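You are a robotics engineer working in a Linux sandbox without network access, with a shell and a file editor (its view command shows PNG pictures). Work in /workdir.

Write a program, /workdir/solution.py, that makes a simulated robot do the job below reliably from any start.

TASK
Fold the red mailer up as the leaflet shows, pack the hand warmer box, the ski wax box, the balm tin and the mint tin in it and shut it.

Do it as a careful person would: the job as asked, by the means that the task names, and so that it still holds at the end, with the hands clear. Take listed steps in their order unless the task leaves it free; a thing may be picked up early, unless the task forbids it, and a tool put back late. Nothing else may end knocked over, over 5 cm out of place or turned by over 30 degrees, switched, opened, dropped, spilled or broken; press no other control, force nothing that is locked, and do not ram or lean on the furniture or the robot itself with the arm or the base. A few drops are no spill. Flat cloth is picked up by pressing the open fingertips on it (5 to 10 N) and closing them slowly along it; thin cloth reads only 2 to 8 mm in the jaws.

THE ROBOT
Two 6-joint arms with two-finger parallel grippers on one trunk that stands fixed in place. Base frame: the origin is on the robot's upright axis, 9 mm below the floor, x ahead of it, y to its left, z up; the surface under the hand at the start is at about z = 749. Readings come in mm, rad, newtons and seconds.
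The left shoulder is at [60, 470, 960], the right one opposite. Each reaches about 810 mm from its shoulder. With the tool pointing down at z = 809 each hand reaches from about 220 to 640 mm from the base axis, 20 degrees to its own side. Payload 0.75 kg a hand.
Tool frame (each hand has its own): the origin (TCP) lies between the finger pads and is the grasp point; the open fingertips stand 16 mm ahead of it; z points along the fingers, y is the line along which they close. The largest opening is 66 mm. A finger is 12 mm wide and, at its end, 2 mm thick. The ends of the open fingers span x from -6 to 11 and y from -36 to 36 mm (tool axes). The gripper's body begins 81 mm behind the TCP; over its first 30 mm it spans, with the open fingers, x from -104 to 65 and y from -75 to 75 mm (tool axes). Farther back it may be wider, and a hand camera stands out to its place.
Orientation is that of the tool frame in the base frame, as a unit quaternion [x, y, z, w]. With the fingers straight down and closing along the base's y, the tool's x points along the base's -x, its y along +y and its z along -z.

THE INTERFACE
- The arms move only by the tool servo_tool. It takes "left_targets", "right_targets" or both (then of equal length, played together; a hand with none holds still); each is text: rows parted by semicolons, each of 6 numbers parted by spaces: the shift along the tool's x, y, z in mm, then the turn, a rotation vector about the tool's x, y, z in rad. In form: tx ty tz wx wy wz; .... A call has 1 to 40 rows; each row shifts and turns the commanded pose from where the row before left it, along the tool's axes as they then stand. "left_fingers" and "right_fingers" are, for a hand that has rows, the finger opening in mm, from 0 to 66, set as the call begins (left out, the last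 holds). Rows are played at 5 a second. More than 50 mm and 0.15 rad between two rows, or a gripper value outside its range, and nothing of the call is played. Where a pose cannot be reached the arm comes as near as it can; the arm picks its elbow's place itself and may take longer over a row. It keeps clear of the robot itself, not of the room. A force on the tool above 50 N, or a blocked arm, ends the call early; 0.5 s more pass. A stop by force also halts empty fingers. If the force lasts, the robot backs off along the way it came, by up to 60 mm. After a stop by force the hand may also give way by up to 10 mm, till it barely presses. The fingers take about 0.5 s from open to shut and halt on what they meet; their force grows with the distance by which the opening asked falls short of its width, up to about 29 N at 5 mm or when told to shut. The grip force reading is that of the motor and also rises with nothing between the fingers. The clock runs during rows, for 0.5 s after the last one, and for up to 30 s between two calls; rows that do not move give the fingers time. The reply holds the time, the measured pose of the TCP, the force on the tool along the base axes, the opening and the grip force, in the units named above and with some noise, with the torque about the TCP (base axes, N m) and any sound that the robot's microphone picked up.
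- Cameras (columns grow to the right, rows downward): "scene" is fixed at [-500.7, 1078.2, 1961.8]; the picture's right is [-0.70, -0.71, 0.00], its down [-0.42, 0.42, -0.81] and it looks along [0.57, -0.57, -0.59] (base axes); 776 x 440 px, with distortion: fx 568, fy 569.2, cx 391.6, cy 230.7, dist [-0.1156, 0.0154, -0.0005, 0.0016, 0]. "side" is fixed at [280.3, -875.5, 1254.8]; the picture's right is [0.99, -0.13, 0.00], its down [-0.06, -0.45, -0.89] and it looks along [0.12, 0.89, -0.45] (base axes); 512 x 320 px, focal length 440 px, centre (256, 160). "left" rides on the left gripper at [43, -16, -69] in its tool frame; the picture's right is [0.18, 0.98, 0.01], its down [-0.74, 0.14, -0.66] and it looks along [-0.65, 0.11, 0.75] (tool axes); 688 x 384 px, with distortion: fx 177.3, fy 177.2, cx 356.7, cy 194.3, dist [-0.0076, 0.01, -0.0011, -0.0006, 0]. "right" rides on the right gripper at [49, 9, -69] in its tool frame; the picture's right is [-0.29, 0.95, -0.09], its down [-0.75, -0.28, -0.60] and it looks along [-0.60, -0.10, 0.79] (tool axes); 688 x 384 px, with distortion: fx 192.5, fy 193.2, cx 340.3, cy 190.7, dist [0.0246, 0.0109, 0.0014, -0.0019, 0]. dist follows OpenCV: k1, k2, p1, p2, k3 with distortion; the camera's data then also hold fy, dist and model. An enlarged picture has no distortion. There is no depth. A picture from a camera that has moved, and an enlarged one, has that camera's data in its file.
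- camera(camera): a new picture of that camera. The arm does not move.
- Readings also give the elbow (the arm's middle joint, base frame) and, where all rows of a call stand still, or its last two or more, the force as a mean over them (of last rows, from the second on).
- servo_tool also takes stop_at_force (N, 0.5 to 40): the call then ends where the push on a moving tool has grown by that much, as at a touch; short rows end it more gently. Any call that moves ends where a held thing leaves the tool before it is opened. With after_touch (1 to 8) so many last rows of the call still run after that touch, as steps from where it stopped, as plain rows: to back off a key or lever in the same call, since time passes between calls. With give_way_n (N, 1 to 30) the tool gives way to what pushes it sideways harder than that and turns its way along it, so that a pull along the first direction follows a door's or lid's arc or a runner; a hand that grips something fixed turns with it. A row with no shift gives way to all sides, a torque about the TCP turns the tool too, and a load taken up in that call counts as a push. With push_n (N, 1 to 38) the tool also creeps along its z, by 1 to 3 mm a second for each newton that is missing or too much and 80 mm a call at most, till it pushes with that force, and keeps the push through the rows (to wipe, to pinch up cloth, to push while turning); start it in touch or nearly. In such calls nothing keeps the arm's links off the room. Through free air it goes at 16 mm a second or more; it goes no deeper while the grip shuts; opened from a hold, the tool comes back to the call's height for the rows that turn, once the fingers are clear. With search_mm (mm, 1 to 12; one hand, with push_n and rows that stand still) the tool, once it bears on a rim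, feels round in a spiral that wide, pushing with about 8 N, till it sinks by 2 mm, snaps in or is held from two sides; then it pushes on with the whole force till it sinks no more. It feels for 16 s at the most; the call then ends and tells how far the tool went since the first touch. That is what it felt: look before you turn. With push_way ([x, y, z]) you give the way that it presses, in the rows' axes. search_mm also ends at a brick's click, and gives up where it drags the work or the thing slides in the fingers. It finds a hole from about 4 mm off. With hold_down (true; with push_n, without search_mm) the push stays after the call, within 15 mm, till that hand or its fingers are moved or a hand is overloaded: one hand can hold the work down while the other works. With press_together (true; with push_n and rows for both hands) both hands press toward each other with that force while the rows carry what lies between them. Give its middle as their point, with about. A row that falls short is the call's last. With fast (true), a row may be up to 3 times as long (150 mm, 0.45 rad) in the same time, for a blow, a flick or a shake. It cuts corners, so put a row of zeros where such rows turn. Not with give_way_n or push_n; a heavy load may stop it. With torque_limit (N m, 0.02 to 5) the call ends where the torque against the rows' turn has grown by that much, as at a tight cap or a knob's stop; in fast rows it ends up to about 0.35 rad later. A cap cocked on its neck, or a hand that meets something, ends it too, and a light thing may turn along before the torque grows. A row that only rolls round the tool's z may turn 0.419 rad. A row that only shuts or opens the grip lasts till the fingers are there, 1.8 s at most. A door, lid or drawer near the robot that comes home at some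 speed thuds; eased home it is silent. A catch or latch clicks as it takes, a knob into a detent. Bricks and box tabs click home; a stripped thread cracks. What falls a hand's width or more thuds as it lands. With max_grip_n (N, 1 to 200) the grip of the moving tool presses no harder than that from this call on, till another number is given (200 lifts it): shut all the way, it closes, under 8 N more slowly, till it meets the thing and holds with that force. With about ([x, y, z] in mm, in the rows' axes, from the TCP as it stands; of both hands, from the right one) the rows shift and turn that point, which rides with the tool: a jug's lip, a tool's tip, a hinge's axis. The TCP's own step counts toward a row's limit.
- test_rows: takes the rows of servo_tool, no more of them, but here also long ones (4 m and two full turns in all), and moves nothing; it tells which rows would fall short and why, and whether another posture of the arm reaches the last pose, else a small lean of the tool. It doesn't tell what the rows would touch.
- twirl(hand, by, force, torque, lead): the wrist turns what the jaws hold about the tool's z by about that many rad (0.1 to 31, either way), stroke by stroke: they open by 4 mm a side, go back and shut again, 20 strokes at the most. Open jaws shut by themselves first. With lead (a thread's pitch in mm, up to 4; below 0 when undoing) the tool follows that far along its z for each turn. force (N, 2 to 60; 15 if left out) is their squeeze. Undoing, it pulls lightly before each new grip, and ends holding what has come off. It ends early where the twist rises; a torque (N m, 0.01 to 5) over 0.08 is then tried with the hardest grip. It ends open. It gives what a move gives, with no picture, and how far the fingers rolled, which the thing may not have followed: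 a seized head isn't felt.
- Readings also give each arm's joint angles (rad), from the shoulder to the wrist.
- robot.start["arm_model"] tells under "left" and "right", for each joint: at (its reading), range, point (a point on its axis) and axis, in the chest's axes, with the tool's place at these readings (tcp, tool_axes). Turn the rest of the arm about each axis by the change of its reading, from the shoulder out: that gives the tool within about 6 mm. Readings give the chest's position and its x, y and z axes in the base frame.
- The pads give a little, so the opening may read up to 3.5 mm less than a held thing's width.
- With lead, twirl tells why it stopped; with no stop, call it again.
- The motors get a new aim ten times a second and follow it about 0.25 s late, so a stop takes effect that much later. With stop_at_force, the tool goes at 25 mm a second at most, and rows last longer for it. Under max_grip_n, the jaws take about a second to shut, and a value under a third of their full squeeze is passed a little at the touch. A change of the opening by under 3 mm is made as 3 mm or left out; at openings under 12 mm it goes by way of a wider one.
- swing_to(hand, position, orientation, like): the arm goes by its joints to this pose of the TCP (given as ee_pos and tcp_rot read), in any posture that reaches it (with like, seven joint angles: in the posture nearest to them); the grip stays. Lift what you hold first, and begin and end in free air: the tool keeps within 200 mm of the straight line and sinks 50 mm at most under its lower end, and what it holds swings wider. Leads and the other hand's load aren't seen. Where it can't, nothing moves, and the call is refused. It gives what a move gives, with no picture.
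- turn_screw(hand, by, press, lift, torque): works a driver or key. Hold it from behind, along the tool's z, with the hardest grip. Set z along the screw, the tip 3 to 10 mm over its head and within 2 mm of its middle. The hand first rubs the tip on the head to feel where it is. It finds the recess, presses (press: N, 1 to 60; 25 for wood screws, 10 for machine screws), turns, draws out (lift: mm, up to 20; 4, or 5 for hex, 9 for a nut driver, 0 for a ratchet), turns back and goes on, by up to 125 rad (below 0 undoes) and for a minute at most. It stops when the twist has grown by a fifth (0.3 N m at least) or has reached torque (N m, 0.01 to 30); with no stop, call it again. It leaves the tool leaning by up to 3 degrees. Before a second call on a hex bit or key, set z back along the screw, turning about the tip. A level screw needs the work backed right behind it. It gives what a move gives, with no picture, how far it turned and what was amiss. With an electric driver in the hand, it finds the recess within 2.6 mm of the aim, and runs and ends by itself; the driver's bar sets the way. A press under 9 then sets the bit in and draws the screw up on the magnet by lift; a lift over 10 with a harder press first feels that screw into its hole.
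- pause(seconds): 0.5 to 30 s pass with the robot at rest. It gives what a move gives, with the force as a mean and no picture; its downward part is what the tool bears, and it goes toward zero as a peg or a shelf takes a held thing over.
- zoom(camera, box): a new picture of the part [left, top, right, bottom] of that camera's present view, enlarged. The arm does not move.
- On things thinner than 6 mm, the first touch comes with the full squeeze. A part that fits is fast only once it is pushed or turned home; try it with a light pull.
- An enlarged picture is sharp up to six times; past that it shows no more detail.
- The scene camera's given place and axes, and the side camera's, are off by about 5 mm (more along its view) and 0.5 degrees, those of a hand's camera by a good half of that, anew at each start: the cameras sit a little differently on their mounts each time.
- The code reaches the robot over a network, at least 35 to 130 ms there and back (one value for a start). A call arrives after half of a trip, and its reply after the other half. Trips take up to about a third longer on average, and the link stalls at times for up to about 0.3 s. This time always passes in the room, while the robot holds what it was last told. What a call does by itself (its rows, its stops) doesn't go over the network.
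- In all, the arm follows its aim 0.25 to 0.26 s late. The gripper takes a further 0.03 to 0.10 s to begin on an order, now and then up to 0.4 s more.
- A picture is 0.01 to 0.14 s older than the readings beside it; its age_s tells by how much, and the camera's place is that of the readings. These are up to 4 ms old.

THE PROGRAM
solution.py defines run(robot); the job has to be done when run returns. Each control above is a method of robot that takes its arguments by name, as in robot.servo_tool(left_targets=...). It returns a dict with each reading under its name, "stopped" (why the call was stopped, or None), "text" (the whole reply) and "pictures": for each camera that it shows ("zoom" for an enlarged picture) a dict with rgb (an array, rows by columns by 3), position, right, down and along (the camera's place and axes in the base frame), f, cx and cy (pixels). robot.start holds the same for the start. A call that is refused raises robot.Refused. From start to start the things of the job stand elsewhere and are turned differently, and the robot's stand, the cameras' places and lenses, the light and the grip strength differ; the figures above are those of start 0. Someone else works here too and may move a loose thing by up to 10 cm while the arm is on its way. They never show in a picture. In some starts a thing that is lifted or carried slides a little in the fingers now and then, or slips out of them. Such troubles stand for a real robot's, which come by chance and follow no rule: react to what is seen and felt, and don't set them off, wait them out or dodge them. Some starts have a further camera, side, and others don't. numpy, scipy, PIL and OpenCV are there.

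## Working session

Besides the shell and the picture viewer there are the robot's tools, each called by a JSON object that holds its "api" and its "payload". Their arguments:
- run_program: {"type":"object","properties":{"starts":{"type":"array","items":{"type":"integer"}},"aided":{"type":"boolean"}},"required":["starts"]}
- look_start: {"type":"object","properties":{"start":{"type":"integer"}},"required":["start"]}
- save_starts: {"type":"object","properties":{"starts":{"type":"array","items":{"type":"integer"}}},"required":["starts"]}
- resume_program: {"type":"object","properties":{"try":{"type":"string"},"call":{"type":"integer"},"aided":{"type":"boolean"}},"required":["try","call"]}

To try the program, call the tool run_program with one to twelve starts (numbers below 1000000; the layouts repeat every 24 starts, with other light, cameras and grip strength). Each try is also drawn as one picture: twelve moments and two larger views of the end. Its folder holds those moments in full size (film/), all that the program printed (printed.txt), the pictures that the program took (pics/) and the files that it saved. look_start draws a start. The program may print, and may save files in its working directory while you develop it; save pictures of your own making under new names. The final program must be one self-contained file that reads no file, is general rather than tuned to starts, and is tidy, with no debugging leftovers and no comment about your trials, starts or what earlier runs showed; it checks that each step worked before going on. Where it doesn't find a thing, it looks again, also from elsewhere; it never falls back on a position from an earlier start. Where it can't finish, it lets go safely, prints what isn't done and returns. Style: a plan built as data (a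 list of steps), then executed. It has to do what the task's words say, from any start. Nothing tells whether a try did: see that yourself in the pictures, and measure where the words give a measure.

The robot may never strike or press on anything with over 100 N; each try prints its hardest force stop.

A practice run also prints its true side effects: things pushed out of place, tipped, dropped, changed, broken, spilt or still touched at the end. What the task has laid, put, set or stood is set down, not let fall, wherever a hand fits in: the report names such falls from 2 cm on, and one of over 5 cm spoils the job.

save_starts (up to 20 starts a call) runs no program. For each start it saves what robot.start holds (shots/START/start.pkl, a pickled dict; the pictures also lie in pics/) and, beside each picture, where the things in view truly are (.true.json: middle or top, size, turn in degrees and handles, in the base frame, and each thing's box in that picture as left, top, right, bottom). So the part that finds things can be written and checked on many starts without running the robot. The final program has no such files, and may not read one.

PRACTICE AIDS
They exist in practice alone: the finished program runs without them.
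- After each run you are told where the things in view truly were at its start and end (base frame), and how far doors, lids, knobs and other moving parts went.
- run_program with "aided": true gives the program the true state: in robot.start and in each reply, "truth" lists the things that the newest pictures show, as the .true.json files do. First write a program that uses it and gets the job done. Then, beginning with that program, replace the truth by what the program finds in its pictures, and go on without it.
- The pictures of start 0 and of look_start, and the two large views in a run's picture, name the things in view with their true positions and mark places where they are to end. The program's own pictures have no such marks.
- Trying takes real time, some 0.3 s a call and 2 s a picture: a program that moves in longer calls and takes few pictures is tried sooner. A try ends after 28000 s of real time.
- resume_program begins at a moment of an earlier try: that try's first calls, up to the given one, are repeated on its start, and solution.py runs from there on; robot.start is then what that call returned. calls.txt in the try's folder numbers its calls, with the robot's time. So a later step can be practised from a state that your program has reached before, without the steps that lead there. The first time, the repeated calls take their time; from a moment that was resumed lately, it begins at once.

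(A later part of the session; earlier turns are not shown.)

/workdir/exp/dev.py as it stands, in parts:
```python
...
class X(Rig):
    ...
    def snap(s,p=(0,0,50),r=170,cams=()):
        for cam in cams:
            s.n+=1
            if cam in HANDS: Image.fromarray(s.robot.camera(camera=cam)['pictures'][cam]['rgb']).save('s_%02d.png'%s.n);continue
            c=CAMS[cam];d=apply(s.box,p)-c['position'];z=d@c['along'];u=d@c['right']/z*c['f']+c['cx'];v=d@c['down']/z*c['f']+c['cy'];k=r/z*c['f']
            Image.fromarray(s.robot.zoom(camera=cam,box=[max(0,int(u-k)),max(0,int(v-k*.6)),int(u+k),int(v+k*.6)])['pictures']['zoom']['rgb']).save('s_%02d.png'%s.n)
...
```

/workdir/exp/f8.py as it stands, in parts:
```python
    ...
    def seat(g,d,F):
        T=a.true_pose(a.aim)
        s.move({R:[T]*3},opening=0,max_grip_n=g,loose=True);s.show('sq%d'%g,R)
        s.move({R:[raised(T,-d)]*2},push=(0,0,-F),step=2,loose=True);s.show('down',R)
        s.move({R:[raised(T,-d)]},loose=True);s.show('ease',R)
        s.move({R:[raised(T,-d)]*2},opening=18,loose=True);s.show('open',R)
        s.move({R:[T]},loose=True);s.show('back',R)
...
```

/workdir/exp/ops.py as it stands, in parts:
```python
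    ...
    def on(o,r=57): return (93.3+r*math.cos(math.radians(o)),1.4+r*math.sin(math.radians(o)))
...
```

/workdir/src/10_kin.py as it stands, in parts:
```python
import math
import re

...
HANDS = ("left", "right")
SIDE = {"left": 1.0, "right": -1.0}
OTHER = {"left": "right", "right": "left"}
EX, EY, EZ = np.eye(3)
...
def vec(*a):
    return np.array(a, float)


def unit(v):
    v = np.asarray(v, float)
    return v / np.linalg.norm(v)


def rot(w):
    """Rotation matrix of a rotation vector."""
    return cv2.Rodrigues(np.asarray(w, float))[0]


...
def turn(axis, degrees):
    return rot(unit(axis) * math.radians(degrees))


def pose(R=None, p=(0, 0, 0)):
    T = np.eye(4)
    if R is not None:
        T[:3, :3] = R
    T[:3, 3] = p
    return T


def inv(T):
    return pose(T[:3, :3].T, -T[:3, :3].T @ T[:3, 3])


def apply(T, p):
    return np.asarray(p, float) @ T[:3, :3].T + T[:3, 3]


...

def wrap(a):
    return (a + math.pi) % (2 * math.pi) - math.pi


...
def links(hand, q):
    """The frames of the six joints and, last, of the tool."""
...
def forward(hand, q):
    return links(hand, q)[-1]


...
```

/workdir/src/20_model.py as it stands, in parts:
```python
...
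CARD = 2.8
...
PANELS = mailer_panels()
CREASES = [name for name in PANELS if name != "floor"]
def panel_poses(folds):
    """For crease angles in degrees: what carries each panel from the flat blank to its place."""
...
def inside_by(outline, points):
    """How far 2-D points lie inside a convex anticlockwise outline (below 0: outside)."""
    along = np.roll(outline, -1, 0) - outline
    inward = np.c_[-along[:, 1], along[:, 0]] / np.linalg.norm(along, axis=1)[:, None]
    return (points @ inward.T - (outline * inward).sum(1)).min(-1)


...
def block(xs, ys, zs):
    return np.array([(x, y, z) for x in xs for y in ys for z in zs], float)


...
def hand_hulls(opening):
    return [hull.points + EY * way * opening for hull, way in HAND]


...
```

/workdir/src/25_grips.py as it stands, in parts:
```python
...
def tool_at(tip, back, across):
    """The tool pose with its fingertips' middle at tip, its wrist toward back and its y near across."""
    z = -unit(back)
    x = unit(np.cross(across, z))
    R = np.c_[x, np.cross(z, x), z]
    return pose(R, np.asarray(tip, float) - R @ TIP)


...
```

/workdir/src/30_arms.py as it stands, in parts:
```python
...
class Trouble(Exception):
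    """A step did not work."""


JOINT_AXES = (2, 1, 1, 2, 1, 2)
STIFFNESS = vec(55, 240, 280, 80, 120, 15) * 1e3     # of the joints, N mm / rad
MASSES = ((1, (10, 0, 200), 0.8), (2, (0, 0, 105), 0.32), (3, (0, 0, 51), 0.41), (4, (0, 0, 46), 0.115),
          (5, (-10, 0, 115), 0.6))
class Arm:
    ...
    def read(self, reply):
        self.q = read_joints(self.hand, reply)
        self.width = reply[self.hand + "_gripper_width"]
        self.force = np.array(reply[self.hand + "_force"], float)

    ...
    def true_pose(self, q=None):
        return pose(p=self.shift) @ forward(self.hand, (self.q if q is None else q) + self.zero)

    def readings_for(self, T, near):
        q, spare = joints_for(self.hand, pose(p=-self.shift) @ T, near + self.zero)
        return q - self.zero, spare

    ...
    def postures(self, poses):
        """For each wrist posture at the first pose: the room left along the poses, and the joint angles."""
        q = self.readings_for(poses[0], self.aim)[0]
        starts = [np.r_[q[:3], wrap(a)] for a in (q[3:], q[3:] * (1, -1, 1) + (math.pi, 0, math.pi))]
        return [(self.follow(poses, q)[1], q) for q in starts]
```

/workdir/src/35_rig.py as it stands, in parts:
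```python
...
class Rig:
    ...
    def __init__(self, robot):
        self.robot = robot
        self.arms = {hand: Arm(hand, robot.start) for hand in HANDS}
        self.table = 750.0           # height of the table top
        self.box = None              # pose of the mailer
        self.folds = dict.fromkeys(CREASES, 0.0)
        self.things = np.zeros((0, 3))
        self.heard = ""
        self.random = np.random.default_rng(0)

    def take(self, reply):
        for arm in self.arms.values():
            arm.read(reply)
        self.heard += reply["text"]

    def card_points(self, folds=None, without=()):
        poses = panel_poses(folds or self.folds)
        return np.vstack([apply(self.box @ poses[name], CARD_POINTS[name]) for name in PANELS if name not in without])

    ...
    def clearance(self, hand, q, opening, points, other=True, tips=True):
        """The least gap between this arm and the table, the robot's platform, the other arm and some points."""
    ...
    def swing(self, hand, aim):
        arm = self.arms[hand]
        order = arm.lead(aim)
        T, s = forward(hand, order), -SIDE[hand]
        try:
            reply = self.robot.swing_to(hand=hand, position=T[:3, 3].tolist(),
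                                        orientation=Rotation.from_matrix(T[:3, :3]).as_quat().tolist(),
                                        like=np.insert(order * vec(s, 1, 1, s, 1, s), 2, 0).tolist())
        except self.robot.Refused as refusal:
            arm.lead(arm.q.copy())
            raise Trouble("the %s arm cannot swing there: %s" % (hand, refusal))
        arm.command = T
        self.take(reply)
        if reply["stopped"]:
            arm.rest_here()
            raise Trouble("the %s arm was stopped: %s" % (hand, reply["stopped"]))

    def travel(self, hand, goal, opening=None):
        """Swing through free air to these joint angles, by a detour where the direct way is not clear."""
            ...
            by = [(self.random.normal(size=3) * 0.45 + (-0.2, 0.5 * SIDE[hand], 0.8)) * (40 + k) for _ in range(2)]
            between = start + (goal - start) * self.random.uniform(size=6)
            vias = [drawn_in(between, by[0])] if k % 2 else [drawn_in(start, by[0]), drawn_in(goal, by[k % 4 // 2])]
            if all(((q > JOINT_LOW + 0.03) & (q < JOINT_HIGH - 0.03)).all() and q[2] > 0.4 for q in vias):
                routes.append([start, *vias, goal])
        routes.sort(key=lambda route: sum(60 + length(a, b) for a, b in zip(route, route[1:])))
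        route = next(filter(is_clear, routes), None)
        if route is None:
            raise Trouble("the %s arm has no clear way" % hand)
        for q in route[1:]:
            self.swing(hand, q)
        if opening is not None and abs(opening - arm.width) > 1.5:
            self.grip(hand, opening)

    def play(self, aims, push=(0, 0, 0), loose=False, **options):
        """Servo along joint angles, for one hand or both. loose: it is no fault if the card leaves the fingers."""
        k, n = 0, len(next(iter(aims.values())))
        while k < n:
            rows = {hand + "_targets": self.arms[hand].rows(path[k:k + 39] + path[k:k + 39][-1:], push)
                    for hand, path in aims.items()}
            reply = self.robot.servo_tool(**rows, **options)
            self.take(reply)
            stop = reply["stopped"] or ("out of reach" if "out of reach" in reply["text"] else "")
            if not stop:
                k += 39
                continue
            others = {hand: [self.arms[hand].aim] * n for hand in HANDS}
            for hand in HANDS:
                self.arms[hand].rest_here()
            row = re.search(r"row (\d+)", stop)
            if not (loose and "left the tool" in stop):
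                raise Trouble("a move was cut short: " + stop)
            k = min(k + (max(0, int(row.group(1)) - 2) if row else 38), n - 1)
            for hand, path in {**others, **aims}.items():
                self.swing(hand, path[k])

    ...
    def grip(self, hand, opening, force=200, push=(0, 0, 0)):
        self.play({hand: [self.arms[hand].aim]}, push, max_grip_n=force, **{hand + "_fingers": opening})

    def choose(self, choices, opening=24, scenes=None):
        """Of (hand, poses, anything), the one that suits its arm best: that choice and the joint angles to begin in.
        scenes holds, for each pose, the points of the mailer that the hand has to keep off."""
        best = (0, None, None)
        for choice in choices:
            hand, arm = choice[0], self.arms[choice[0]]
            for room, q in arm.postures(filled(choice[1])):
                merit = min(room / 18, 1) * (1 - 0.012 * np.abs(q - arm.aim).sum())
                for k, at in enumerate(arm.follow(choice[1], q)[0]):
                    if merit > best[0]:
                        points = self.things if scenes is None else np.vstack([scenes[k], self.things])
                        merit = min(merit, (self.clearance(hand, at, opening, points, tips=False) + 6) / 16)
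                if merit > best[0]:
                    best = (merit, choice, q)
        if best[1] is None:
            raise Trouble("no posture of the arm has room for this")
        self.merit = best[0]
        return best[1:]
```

View /tmp/m.png

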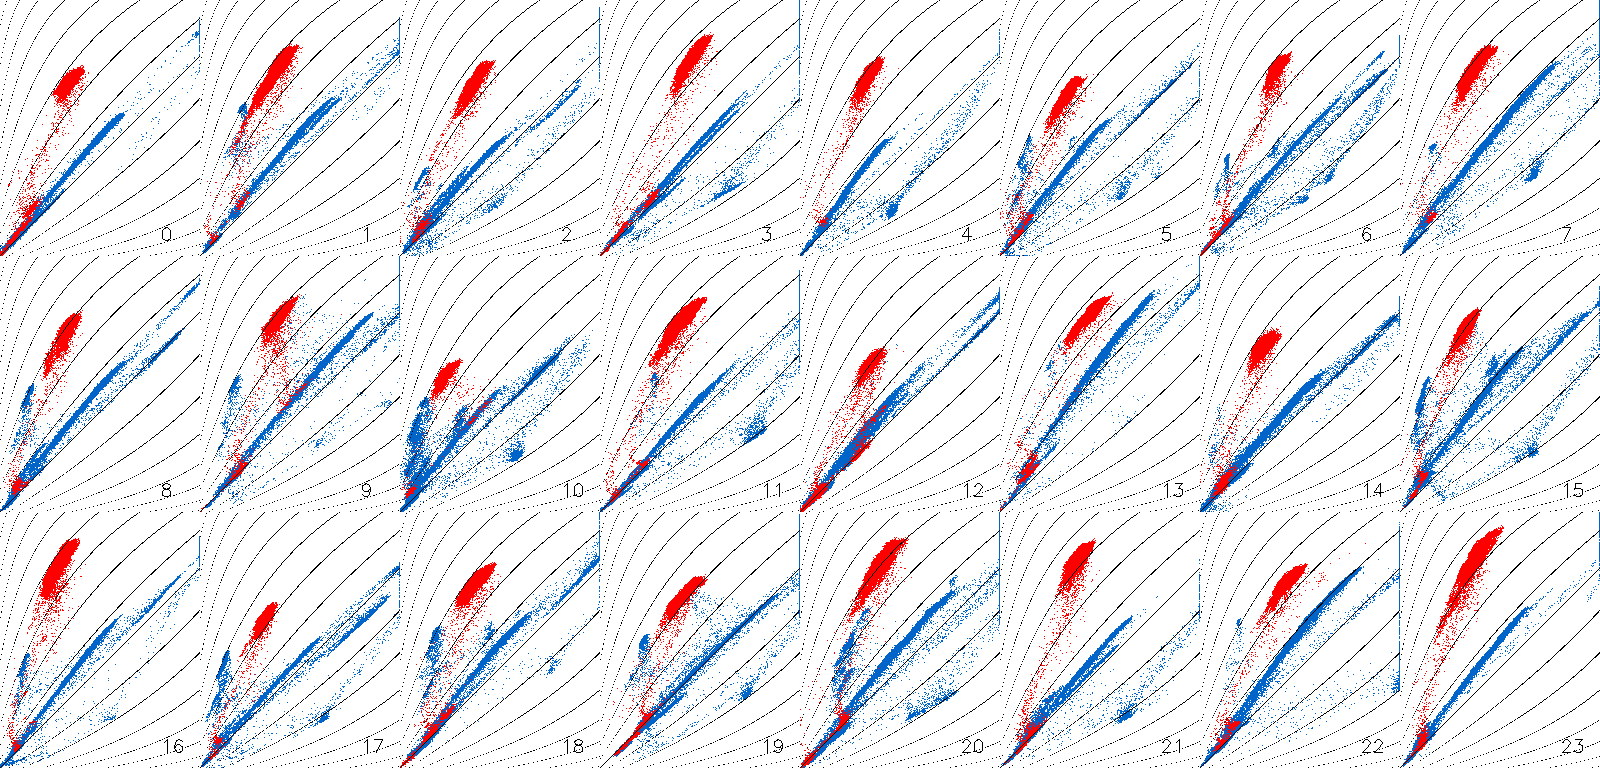

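```bash
cd /workdir && cat > src/40_views.py <<'EOF'
# ---------------------------------------------------------------- pictures

def tone(value):
    """Pixel values on a scale on which light and shade leave the differences between the channels alone."""
    return np.log((value + 15) / (330 - value))


def panel_rims(step=4.0):
    """Points along the rims of all panels: the number of the panel, the point and the way along the rim."""
    rims = [(k, (*(a + (b - a) * (i + 0.5) / n), CARD / 2), (*unit(b - a), 0))
            for k, (_, _, _, outline) in enumerate(PANELS.values()) for a, b in zip(outline, np.roll(outline, -1, 0))
            for n in [round(np.linalg.norm(b - a) / step)] for i in range(n)]
    return [np.array(column) for column in zip(*rims)]


RIM_PANEL, RIM_POINT, RIM_WAY = panel_rims()
CORNER_PANEL = np.concatenate([[k] * len(panel[3]) for k, panel in enumerate(PANELS.values())])
CORNER_POINT = np.array([(x, y, CARD / 2) for panel in PANELS.values() for x, y in panel[3]])
CORNER_RANGE = [np.flatnonzero(CORNER_PANEL == k) for k in range(len(PANELS))]


def carried(poses, points):
    """Each point moved by a pose of its own."""
    return np.einsum("nij,nj->ni", poses[:, :3, :3], points) + poses[:, :3, 3]


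class View:
    """A picture without its distortion. Points given to it are in the frame of its camera."""

    def __init__(self, picture, arm=None):
        self.focal = vec(picture["f"], picture.get("fy", picture["f"]))
        self.centre = vec(picture["cx"], picture["cy"]) - 0.5
        lens = np.array([(self.focal[0], 0, self.centre[0]), (0, self.focal[1], self.centre[1]), (0, 0, 1)])
        bend = np.array(picture.get("dist", np.zeros(5)), float)
        rgb = np.ascontiguousarray(picture["rgb"], np.float32)
        self.rgb = cv2.GaussianBlur(cv2.undistort(rgb, lens, bend), (0, 0), 0.6)
        self.clear = (cv2.undistort(np.ones(rgb.shape[:2], np.float32), lens, bend) > 0.99).astype(np.uint8)
        self.redness = tone(self.rgb[..., 0]) - tone(self.rgb[..., 1])
        u, _, v = np.linalg.svd(np.array([picture["right"], picture["down"], picture["along"]], float).T)
        self.given = pose(u @ v, picture["position"])
        if arm:
            self.hand, self.q = arm.hand, arm.q
            self.mount = inv(forward(arm.hand, arm.q)) @ self.given

    def judge(self, table, card):
        """From the redness of the table and of the card: how much each pixel speaks for card (1) or against (-1)."""
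        red, green = self.rgb[..., 0], self.rgb[..., 1]
        evidence = np.clip((self.redness - 0.55 * table - 0.45 * card) / (0.2 * (card - table)), -1, 1)
        lit = np.where(evidence > 0, red - 15, green - 8) / 20
        self.evidence = (evidence * np.clip(lit, 0, 1) * self.clear).astype(np.float32)
        self.coarse = cv2.resize(self.evidence, None, fx=0.5, fy=0.5, interpolation=cv2.INTER_AREA)
        self.excess = np.maximum(red + 15 - 345 / (1 + np.exp(-tone(green) - table)), 0).astype(np.float32)

    def pixels(self, points):
        return points[..., :2] / np.maximum(points[..., 2:], 1) * self.focal + self.centre

    def sample(self, image, pixels):
        shape = pixels.shape[:-1]
        pixels = np.clip(pixels, -9, 9999).astype(np.float32).reshape(len(pixels), -1, 2)
        return cv2.remap(image, pixels, None, cv2.INTER_LINEAR).reshape(shape + image.shape[2:])

    def hide(self, corners, margin=4):
        """Mark what a convex body covers."""
        front, rear = corners[corners[:, 2] > 4], corners[corners[:, 2] <= 4]
        if len(front):
            a, b = front[:, None], rear[None]
            cuts = (a + (b - a) * (a[..., 2:] - 4) / (a[..., 2:] - b[..., 2:])).reshape(-1, 3)
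            hull = cv2.convexHull(np.clip(self.pixels(np.vstack([front, cuts])), -2e4, 2e4).astype(np.int32))
            cv2.fillPoly(self.clear, [hull], 0)
            cv2.polylines(self.clear, [hull], True, 0, 2 * margin)

    def silhouette(self, poses, scale=1.0):
        """Where the panels at these poses fill the picture."""
        mask = np.zeros([round(n * scale) for n in self.clear.shape], np.uint8)
        pixels = (self.pixels(carried(poses[CORNER_PANEL], CORNER_POINT)) + 0.5) * scale - 0.5
        pixels = np.clip(pixels * 16, -1e5, 1e5).astype(np.int32)
        for corners in CORNER_RANGE:
            cv2.fillConvexPoly(mask, pixels[corners], 1, shift=4)
        return mask

    def contour(self, poses):
        """The rim points that stand out against the background: panel, point, pixel and outward way in the picture."""
        facing = -np.sign(np.einsum("ni,ni->n", poses[:, :3, 2], poses[:, :3, 3]))
        points, poses_of = RIM_POINT + np.outer(facing[RIM_PANEL], EZ * CARD / 2), poses[RIM_PANEL]
        local = carried(poses_of, points)
        pixels = self.pixels(local)
        way = self.pixels(carried(poses_of, points + RIM_WAY)) - pixels
        outward = way[:, ::-1] * (-1, 1) * (facing[RIM_PANEL] / (np.linalg.norm(way, axis=1) + 1e-9))[:, None]
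        beyond = 2 + 3 * self.focal[0] / np.maximum(local[:, 2:], 1)
        probes = pixels[:, None] + outward[:, None] * (beyond * (0, 0, 1) + (-2.5, 2.5, 0))[..., None]
        keep = ((self.sample(self.silhouette(poses), probes) == (1, 0, 0)).all(1)
                & self.sample(self.clear, probes).all(1) & (local[:, 2] > 30))
        return RIM_PANEL[keep], points[keep], pixels[keep], outward[keep]

    def edges(self, pixels, outward, reach):
        """How far outward of each pixel the red ends, within reach; nan where it does not."""
        steps = np.arange(-reach - 2, reach + 2.1, 0.5)
        lines = pixels[:, None] + outward[:, None] * steps[:, None]
        excess, evidence = self.sample(self.excess, lines), self.sample(self.evidence, lines)
        fall = excess[:, 2:-4] - excess[:, 4:-2]
        before, fall, after = fall[:, :-2], fall[:, 1:-1], fall[:, 2:]
        is_edge = (evidence[:, :-8] > 0.3) & (evidence[:, 8:] < -0.3) & (fall >= before) & (fall > after)
        merit = is_edge * fall / (1 + (steps[4:-4] / reach) ** 2)
        best = np.arange(len(pixels)), merit.argmax(1)
        peak = (after - before)[best] / (4 * (2 * fall - before - after)[best] + 1e-9)
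        return np.where(merit[best] > 1.5, steps[4:-4][best[1]] + peak, np.nan)
EOF
cat > src/45_sight.py <<'EOF'
# ---------------------------------------------------------------- finding the mailer and the arms' errors
# All unknowns stand in one vector (mm and degrees): the mailer's x, y and turn, the table's height, the creases,
# and for each arm its joints' zeros, its shoulder's place and its camera's seat.

PLACE, TABLE, FOLDS = slice(0, 3), 3, slice(4, 20)
ERRORS = {"left": slice(20, 35), "right": slice(35, 50)}
ERROR_SPREAD = vec(2, 0.6, 0.6, 3, 3, 3, 1.5, 1.5, 1.5, 3.5, 3.5, 3.5, 0.3, 0.3, 0.3)
WOBBLE = vec(0.35, 0.35, 0.35, 0.001, 0.001, 0.001)       # of a hand's camera from picture to picture, mm and rad
PLATFORM = block((-200, 170), (-650, 650), (770, 835))
LABEL = block((-60, 60), (125, 195), (0,))


@functools.lru_cache(maxsize=64)
def stacked_panel_poses(angles):
    return np.array(list(panel_poses(dict(zip(CREASES, angles))).values()))


def blank_cover(points):
    """Which 2-D points of the mailer frame the flat blank covers."""
    return np.max([inside_by(panel[3], points) for panel in PANELS.values()], 0) > -2


class Sight(Rig):
    """Looks at the mailer with the hands' cameras and fits its outline."""

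    def __init__(self, robot):
        super().__init__(robot)
        self.errors = np.zeros(30)
        self.redness = {}            # for each hand's camera: of the table and of the card
        self.latest = {hand: View(robot.start["pictures"][hand], self.arms[hand]) for hand in HANDS}
        self.screens = []            # corners of things that may hide the mailer

    def placed(self, x, y, yaw):
        return pose(turn(EZ, yaw), (x, y, self.table))

    def unknowns(self):
        return np.r_[self.box[:2, 3], heading(self.box), self.table, [self.folds[c] for c in CREASES], self.errors]

    def adopt(self, x):
        self.table, self.errors = x[TABLE], x[20:].copy()
        self.box, self.folds = self.placed(*x[PLACE]), dict(zip(CREASES, x[FOLDS]))
        for hand, arm in self.arms.items():
            arm.zero, arm.shift = np.radians(x[ERRORS[hand]][:6]), x[ERRORS[hand]][6:9]

    def camera(self, view, x=None):
        e = (self.unknowns() if x is None else x)[ERRORS[view.hand]]
        return (pose(p=e[6:9]) @ forward(view.hand, view.q + np.radians(e[:6])) @ view.mount
                @ pose(rot(np.radians(e[12:])), e[9:12]))

    def seen_poses(self, view, x, camera=None):
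        """The panels' poses in the frame of the camera."""
        camera = self.camera(view, x) if camera is None else camera
        return inv(camera) @ pose(turn(EZ, x[2]), x[[0, 1, TABLE]]) @ stacked_panel_poses(tuple(x[FOLDS]))

    def find_blank(self, pictures):
        """The rough place of the flat blank: where its shape best matches the red in all pictures, seen from above."""
        cell = 8.0
        ground = np.dstack(np.mgrid[-150:1050:cell, -750:750:cell])
        patch = np.dstack(np.mgrid[-320:321:cell, -320:321:cell])
        maps = []
        for name, picture in pictures.items():
            view = View(picture)
            pixels = view.pixels(apply(inv(view.given), np.dstack([ground, ground[..., 0] * 0 + self.table])))
            redness, lit = view.sample(view.redness, pixels), view.sample(view.rgb, pixels)[..., 0] > 70
            if lit.sum() > 200:
                level = (np.percentile(redness[lit], 40) + max(1.1, np.percentile(redness[lit], 98))) / 2
                maps.append((np.clip((redness - level) * 5, -1, 1) * lit, 9 if name in HANDS else 3))
        best = (0, None)
        for yaw in range(-180, 180, 4):
            shape = blank_cover(patch @ turn(EZ, yaw)[:2, :2]).astype(np.float32)
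            score = sum(cv2.GaussianBlur(cv2.dilate(cv2.filter2D(m.astype(np.float32), -1, shape),
                                                    np.ones((slack, slack))), (0, 0), 1) for m, slack in maps)
            at = np.unravel_index(np.argmax(score), ground.shape[:2])
            best = max(best, (np.max(score) / shape.sum(), (*ground[at], yaw)), key=lambda found: found[0])
        if best[0] < 0.3:
            raise Trouble("the flat mailer is not in sight")
        self.box = self.placed(*best[1])

    def screen(self, view, margin=4):
        """Mark in a view what the robot and other things cover."""
        inward, other = inv(self.camera(view)), self.arms[OTHER[view.hand]]
        arm = self.arms[view.hand]
        for corners in hand_hulls(arm.width)[:3]:
            view.hide(apply(inward @ arm.true_pose(view.q), corners), margin)
        joints = [T[:3, 3] for T in links(other.hand, other.q + other.zero)]
        cube = block(*[(-38, 38)] * 3)
        bodies = [apply(other.true_pose(), corners) for corners in hand_hulls(other.width)] + self.screens + [PLATFORM]
        bodies += [np.vstack([cube + joints[a], cube + joints[b]]) for a, b in ((1, 2), (2, 4))]
        lid = self.box @ panel_poses(self.folds)["lid"]
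        if inv(inward @ lid)[2, 3] < 0:
            bodies.append(apply(lid, LABEL))
        for corners in bodies:
            view.hide(apply(inward, corners))

    def photograph(self, hand, margin=4):
        view = self.latest[hand] = View(self.robot.camera(camera=hand)["pictures"][hand], self.arms[hand])
        self.screen(view, margin)
        if hand in self.redness:
            view.judge(*self.redness[hand])
        return view

    def outlooks(self, hand, target, count, gap, distances=(220, 430)):
        """Views toward a point that this hand can reach, as yet without a picture."""
        arm, points, found = self.arms[hand], np.vstack([self.card_points()[::3], self.things]), []
        for _ in range(100 * count):
            tilt, around, roll, up = self.random.uniform((0, 0, 0, 8), (62, 360, 360, 34))
            R = turn(EZ, around) @ turn(EY, 180 - tilt) @ turn(EZ, roll)
            T = pose(R, target - R[:, 2] * self.random.uniform(*distances)) @ pose(turn(EY, up))
            room, q = arm.postures([T @ pose(p=-self.latest[hand].mount[:3, 3])])[self.random.integers(2)]
            if room > 8 and self.clearance(hand, q, 66, points) > gap:
                view = copy.copy(self.latest[hand])
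                view.q, view.clear = q, np.ones_like(view.clear)
                self.screen(view)
                found.append(view)
                if len(found) == count:
                    break
        return found

    def visit(self, hand, outlooks, worth, margin=4):
        """Take a picture from the outlook that is worth the most."""
        arm = self.arms[hand]
        for view in sorted(outlooks, key=lambda view: 0.12 * np.abs(view.q - arm.q).sum() - worth(view))[:4]:
            try:
                self.travel(hand, view.q)
            except NoWay:
                continue
            self.take(self.robot.pause(seconds=0.5))
            return self.photograph(hand, margin)
        raise NoWay("the %s hand finds no place to look from" % hand)

    def equations(self, view, x, free, reach=None):
        """Normal equations for the free unknowns from the edges in one view (with no reach: those to be expected),
        and how many edge points agree with x and how many were looked for."""
        camera = self.camera(view, x)
        poses = self.seen_poses(view, x, camera)
        panel, points, pixels, outward = view.contour(poses)
        if len(pixels) < 5:
            return np.zeros((len(free), len(free))), np.zeros(len(free)), 0, 0
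        local = carried(poses[panel], points)
        moved = [carried(self.seen_poses(view, x + 0.01 * (np.arange(len(x)) == k), camera if k < 20 else None)[panel],
                         points) for k in free]
        moved += [apply(pose(rot(e[3:]), e[:3]), local) for e in np.diag(WOBBLE * 0.01)]
        slopes = ((view.pixels(np.array(moved)) - pixels) * outward).sum(-1).T * 100
        slopes = np.c_[slopes, np.full(len(slopes), 0.3)]
        offset = view.edges(pixels, outward, reach) if reach else np.zeros(len(pixels))
        grain = 0.6 + 0.6 * view.focal[0] / local[:, 2]
        weight = np.nan_to_num(1 / (1 + (offset / (0.3 * (reach or 1))) ** 2)) / (grain + 0.1 * (reach or 2)) ** 2
        H, b = (slopes.T * weight) @ slopes, (slopes.T * weight) @ np.nan_to_num(offset)
        n = len(free)
        share = H[:n, n:] @ np.linalg.inv(H[n:, n:] + np.eye(7))
        sides = view.sample(view.evidence, pixels[:, None] + outward[:, None] * [[-2], [2]]) if reach else 0
        wrong = (sides * vec(-1, 1) > 0.5).any(-1)
        return H[:n, :n] - share @ H[n:, :n], b[:n] - share @ b[n:], (np.abs(offset) < 1.5 * grain).sum(), wrong.sum()

    def fit(self, views, x, expected, spread, reaches=(6, 4, 3, 2, 2)):
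        """Fit the unknowns to the edges: the unknowns, how well the free ones are known, and the share of the
        outline that agrees."""
        free, x = np.flatnonzero(spread), x.copy()
        for reach in reaches:
            H, b, right, wrong = map(sum, zip(*(self.equations(view, x, free, reach) for view in views)))
            trust = 1 / (spread[free] ** 2 + 0.3 * (x - expected)[free] ** 2)
            H = H + np.diag(trust)
            x[free] += np.linalg.solve(H, b - trust * (x - expected)[free])
        return x, H, right / (right + wrong + 5)

    def search(self, views, x, expected, spread, rounds):
        """A random search for the unknowns that make the silhouettes cover the most red: their score and they."""
        free = np.flatnonzero(spread)
        odds = np.sqrt(spread[free]) / np.sqrt(spread[free]).sum()
        cameras = [self.camera(view, x) for view in views]
        areas = [(2 * np.linalg.norm(C[:3, 3] - self.box[:3, 3]) / v.focal[0]) ** 2 for v, C in zip(views, cameras)]

        def score(y):
            covered = sum(area * np.vdot(view.coarse, view.silhouette(
                self.seen_poses(view, y, camera if free[-1] < 20 else None), 0.5).astype(np.float32))
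                for view, camera, area in zip(views, cameras, areas))
            return covered - 120 * np.log1p(((y - expected)[free] / spread[free]) ** 2).sum()

        best = score(x)
        for _ in range(rounds):
            y, picks = x.copy(), self.random.choice(free, self.random.integers(1, 4), p=odds)
            y[picks] += self.random.normal(size=len(picks)) * spread[picks] * 10 ** self.random.uniform(-1.2, 0.5)
            if picks[0] in CHILD and self.random.uniform() < 0.4:
                y[CHILD[picks[0]]] -= (y - x)[picks[0]] * self.random.uniform(0.5, 2)
            y[FOLDS] = np.clip(y[FOLDS], -25, 155)
            merit = score(y)
            if merit > best:
                best, x = merit, y
        return best, x

    def gain(self, view, x, free, known):
        return np.linalg.slogdet(known + self.equations(view, x, free)[0])[1]

    def learn_colours(self, views, x, slack):
        """Measure the redness of the table and of the card, slack pixels to either side of the expected outline."""
        table, card = [], []
        for view in views:
            mask = view.silhouette(self.seen_poses(view, x))
            depth = cv2.distanceTransform(mask, cv2.DIST_L2, 3) - cv2.distanceTransform(1 - mask, cv2.DIST_L2, 3)
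            usable = (view.clear > 0) & (view.rgb[..., 0] > 55)
            card += list(view.redness[usable & (depth > slack / 2)])
            table += list(view.redness[usable & (depth < -slack) & (depth > -slack - 25)])
        if min(len(card), len(table)) < 100 or np.percentile(card, 60) < np.median(table) + 0.25:
            raise Trouble("the mailer is not where it was first seen")
        self.redness[views[0].hand] = np.median(table), np.percentile(card, 60)
        for view in views:
            view.judge(*self.redness[view.hand])

    def calibrate(self, count=11):
        """Find the arms' errors, the table's height and the blank's place from pictures of the blank from all round."""
        expected, views, hands = self.unknowns(), [], sorted(HANDS, key=lambda hand: -SIDE[hand] * self.box[1, 3])
        x, spread = expected.copy(), np.r_[20, 20, 3, 8, np.zeros(46)]
        for hand in hands:
            self.withdraw(OTHER[hand])
            spread[ERRORS[hand]] = ERROR_SPREAD
            free, own = np.flatnonzero(spread), []
            known = np.diag(spread[free] ** -2.0) + sum(self.equations(view, x, free)[0] for view in views)
            rough = np.r_[spread[:3] * (not views), np.zeros(47)]
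            rough[ERRORS[hand]][[0, 3, 4, 5]] = 3
            for k in range(count):
                outlooks = self.outlooks(hand, apply(self.box, (0, 60, 0)), 25, 90 if k < 2 else 40)
                own.append(self.visit(hand, outlooks, lambda view: self.gain(view, x, free, known), 12))
                self.learn_colours(own, x, 5 if k else 25)
                if k < 3:
                    x = self.search(own, x, expected, rough, 700)[1]
                x, known, agreed = self.fit(views[::3] + own, x, expected, spread, (12, 8, 5, 3, 2)[3 * (k > 4):])
                self.adopt(x)
            views += own
        x, known, agreed = self.fit(views, x, expected, spread, (4, 2, 2))
        if agreed < 0.8:
            raise Trouble("the pictures of the flat mailer do not agree")
        self.adopt(x)
        return views

    def look(self, hands=HANDS, changed=()):
        """Find where the mailer lies and how it is folded now. changed: the creases that were worked on."""
        expected = self.unknowns()
        spread = np.r_[12, 12, 6, 0, [15 if c in changed else 4 if abs(self.folds[c]) > 4 else 1 for c in CREASES],
                       np.zeros(30)]
        free, x, views = np.flatnonzero(spread), expected, []
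        known = np.diag(spread[free] ** -2.0)
        for k in range(7):
            hand = hands[k // 2 % len(hands)]
            self.grip(hand, 66)
            outlooks = self.outlooks(hand, self.card_points().mean(0), 20, 45 + 10 * k, (240 + 20 * k, 430))
            views.append(self.visit(hand, outlooks, lambda view: self.gain(view, x, free, known)))
            starts = [x] + [expected + self.random.normal(size=50) * spread * 3 for _ in range(4 * (k > 1))]
            x = max((self.search(views, start, expected, spread, 800) for start in starts), key=lambda a: a[0])[1]
            x, known, agreed = self.fit(views, x, expected, spread)
            doubt = np.sqrt(np.diag(np.linalg.inv(known)))[:3]
            if agreed > 0.8:
                self.adopt(x)
                if k > 0 and doubt.max() < 0.5 + 0.1 * k and agreed > 0.95 - 0.025 * k:
                    return
        raise Trouble("the mailer's shape cannot be made out")


CHILD = {4 + CREASES.index(PANELS[name][0]): 4 + k for k, name in reversed(list(enumerate(CREASES)))
         if PANELS[name][0] != "floor"}
EOF
python3 - <<'EOF'
import re
t=open('src/10_kin.py').read()
t=t.replace("import math\n","import copy\nimport functools\nimport math\n",1)
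t=t.replace("def wrap(a):","def heading(T):\n    return math.degrees(math.atan2(T[1, 0], T[0, 0]))\n\n\ndef wrap(a):")
open('src/10_kin.py','w').write(t)
t=open('src/30_arms.py').read()
t=t.replace('''    """A step did not work."""
''','''    """A step did not work."""


class NoWay(Trouble):
    """An arm cannot get somewhere; it has not moved."""
''')
open('src/30_arms.py','w').write(t)
t=open('src/35_rig.py').read()
t=t.replace('raise Trouble("the %s arm cannot swing','raise NoWay("the %s arm cannot swing').replace('raise Trouble("the %s arm has no clear','raise NoWay("the %s arm has no clear').replace('raise Trouble("no posture','raise NoWay("no posture').replace("self.table = 750.0 ","self.table = 742.0 ")
t=t.replace('''    def play(self''','''    def withdraw(self, hand):
        """Take a hand up and over to its own side."""
        T = tool_at((320, SIDE[hand] * 420, self.table + 230), EZ, EY)
        self.travel(hand, self.arms[hand].readings_for(T, vec(0, 0, 1.5, 0, 1.5, 0))[0])

    def play(self''')
t=t.replace("self.things = np.zeros((0, 3))","self.things = np.array([(560 + 0.3 * z, y, 742 + z) for y in range(-700, 701, 25) for z in range(0, 400, 25)])")
open('src/35_rig.py','w').write(t)
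EOF
cat > /tmp/a.py <<'EOF'
exec(open('/workdir/tools/chk.py').read())
import pickle,json,time
class Rb: pass
for n in range(24):
    r=Rb();r.start=st=pickle.load(open(f'shots/{n}/start.pkl','rb'));t=[t for t in json.load(open(f'shots/{n}/pics/000_scene.true.json'))['things'] if t['name']=='red mailer'][0]
    s=Sight(r);t0=time.time();s.find_blank(st['pictures']);print(n,(s.unknowns()[:3]-(*t['centre'][:2],t['yaw'])).round(),end=' ')
print(time.time()-t0)
EOF
python3 /tmp/a.py
```

```text
0 [ 8. -1.  1.] 1 [ 1. -1.  1.] 2 [-6. -3. -0.] 3 [ -1. -12.  -1.] 4 [  7. -16.   1.] 5 [ 6. -1. -1.] 6 [0. 4. 0.] 7 [  3. -11.  -2.] 8 [-8.  5.  2.] 9 [ -1. -14.  -1.] 10 [-2.  2.  0.] 11 [11. -9. -1.] 12 [  1. -19.   0.] 13 [-5. 18.  1.] 14 [-11.  28.   1.] 15 [-3. -7.  1.] 16 [ 7. -6. -2.] 17 [-5. -4.  0.] 18 [-5.  5.  0.] 19 [-8. -9.  1.] 20 [-4. -6.  0.] 21 [7. 6. 2.] 22 [-3. -6.  0.] 23 [-1.  9.  0.] 1.0489122867584229
```

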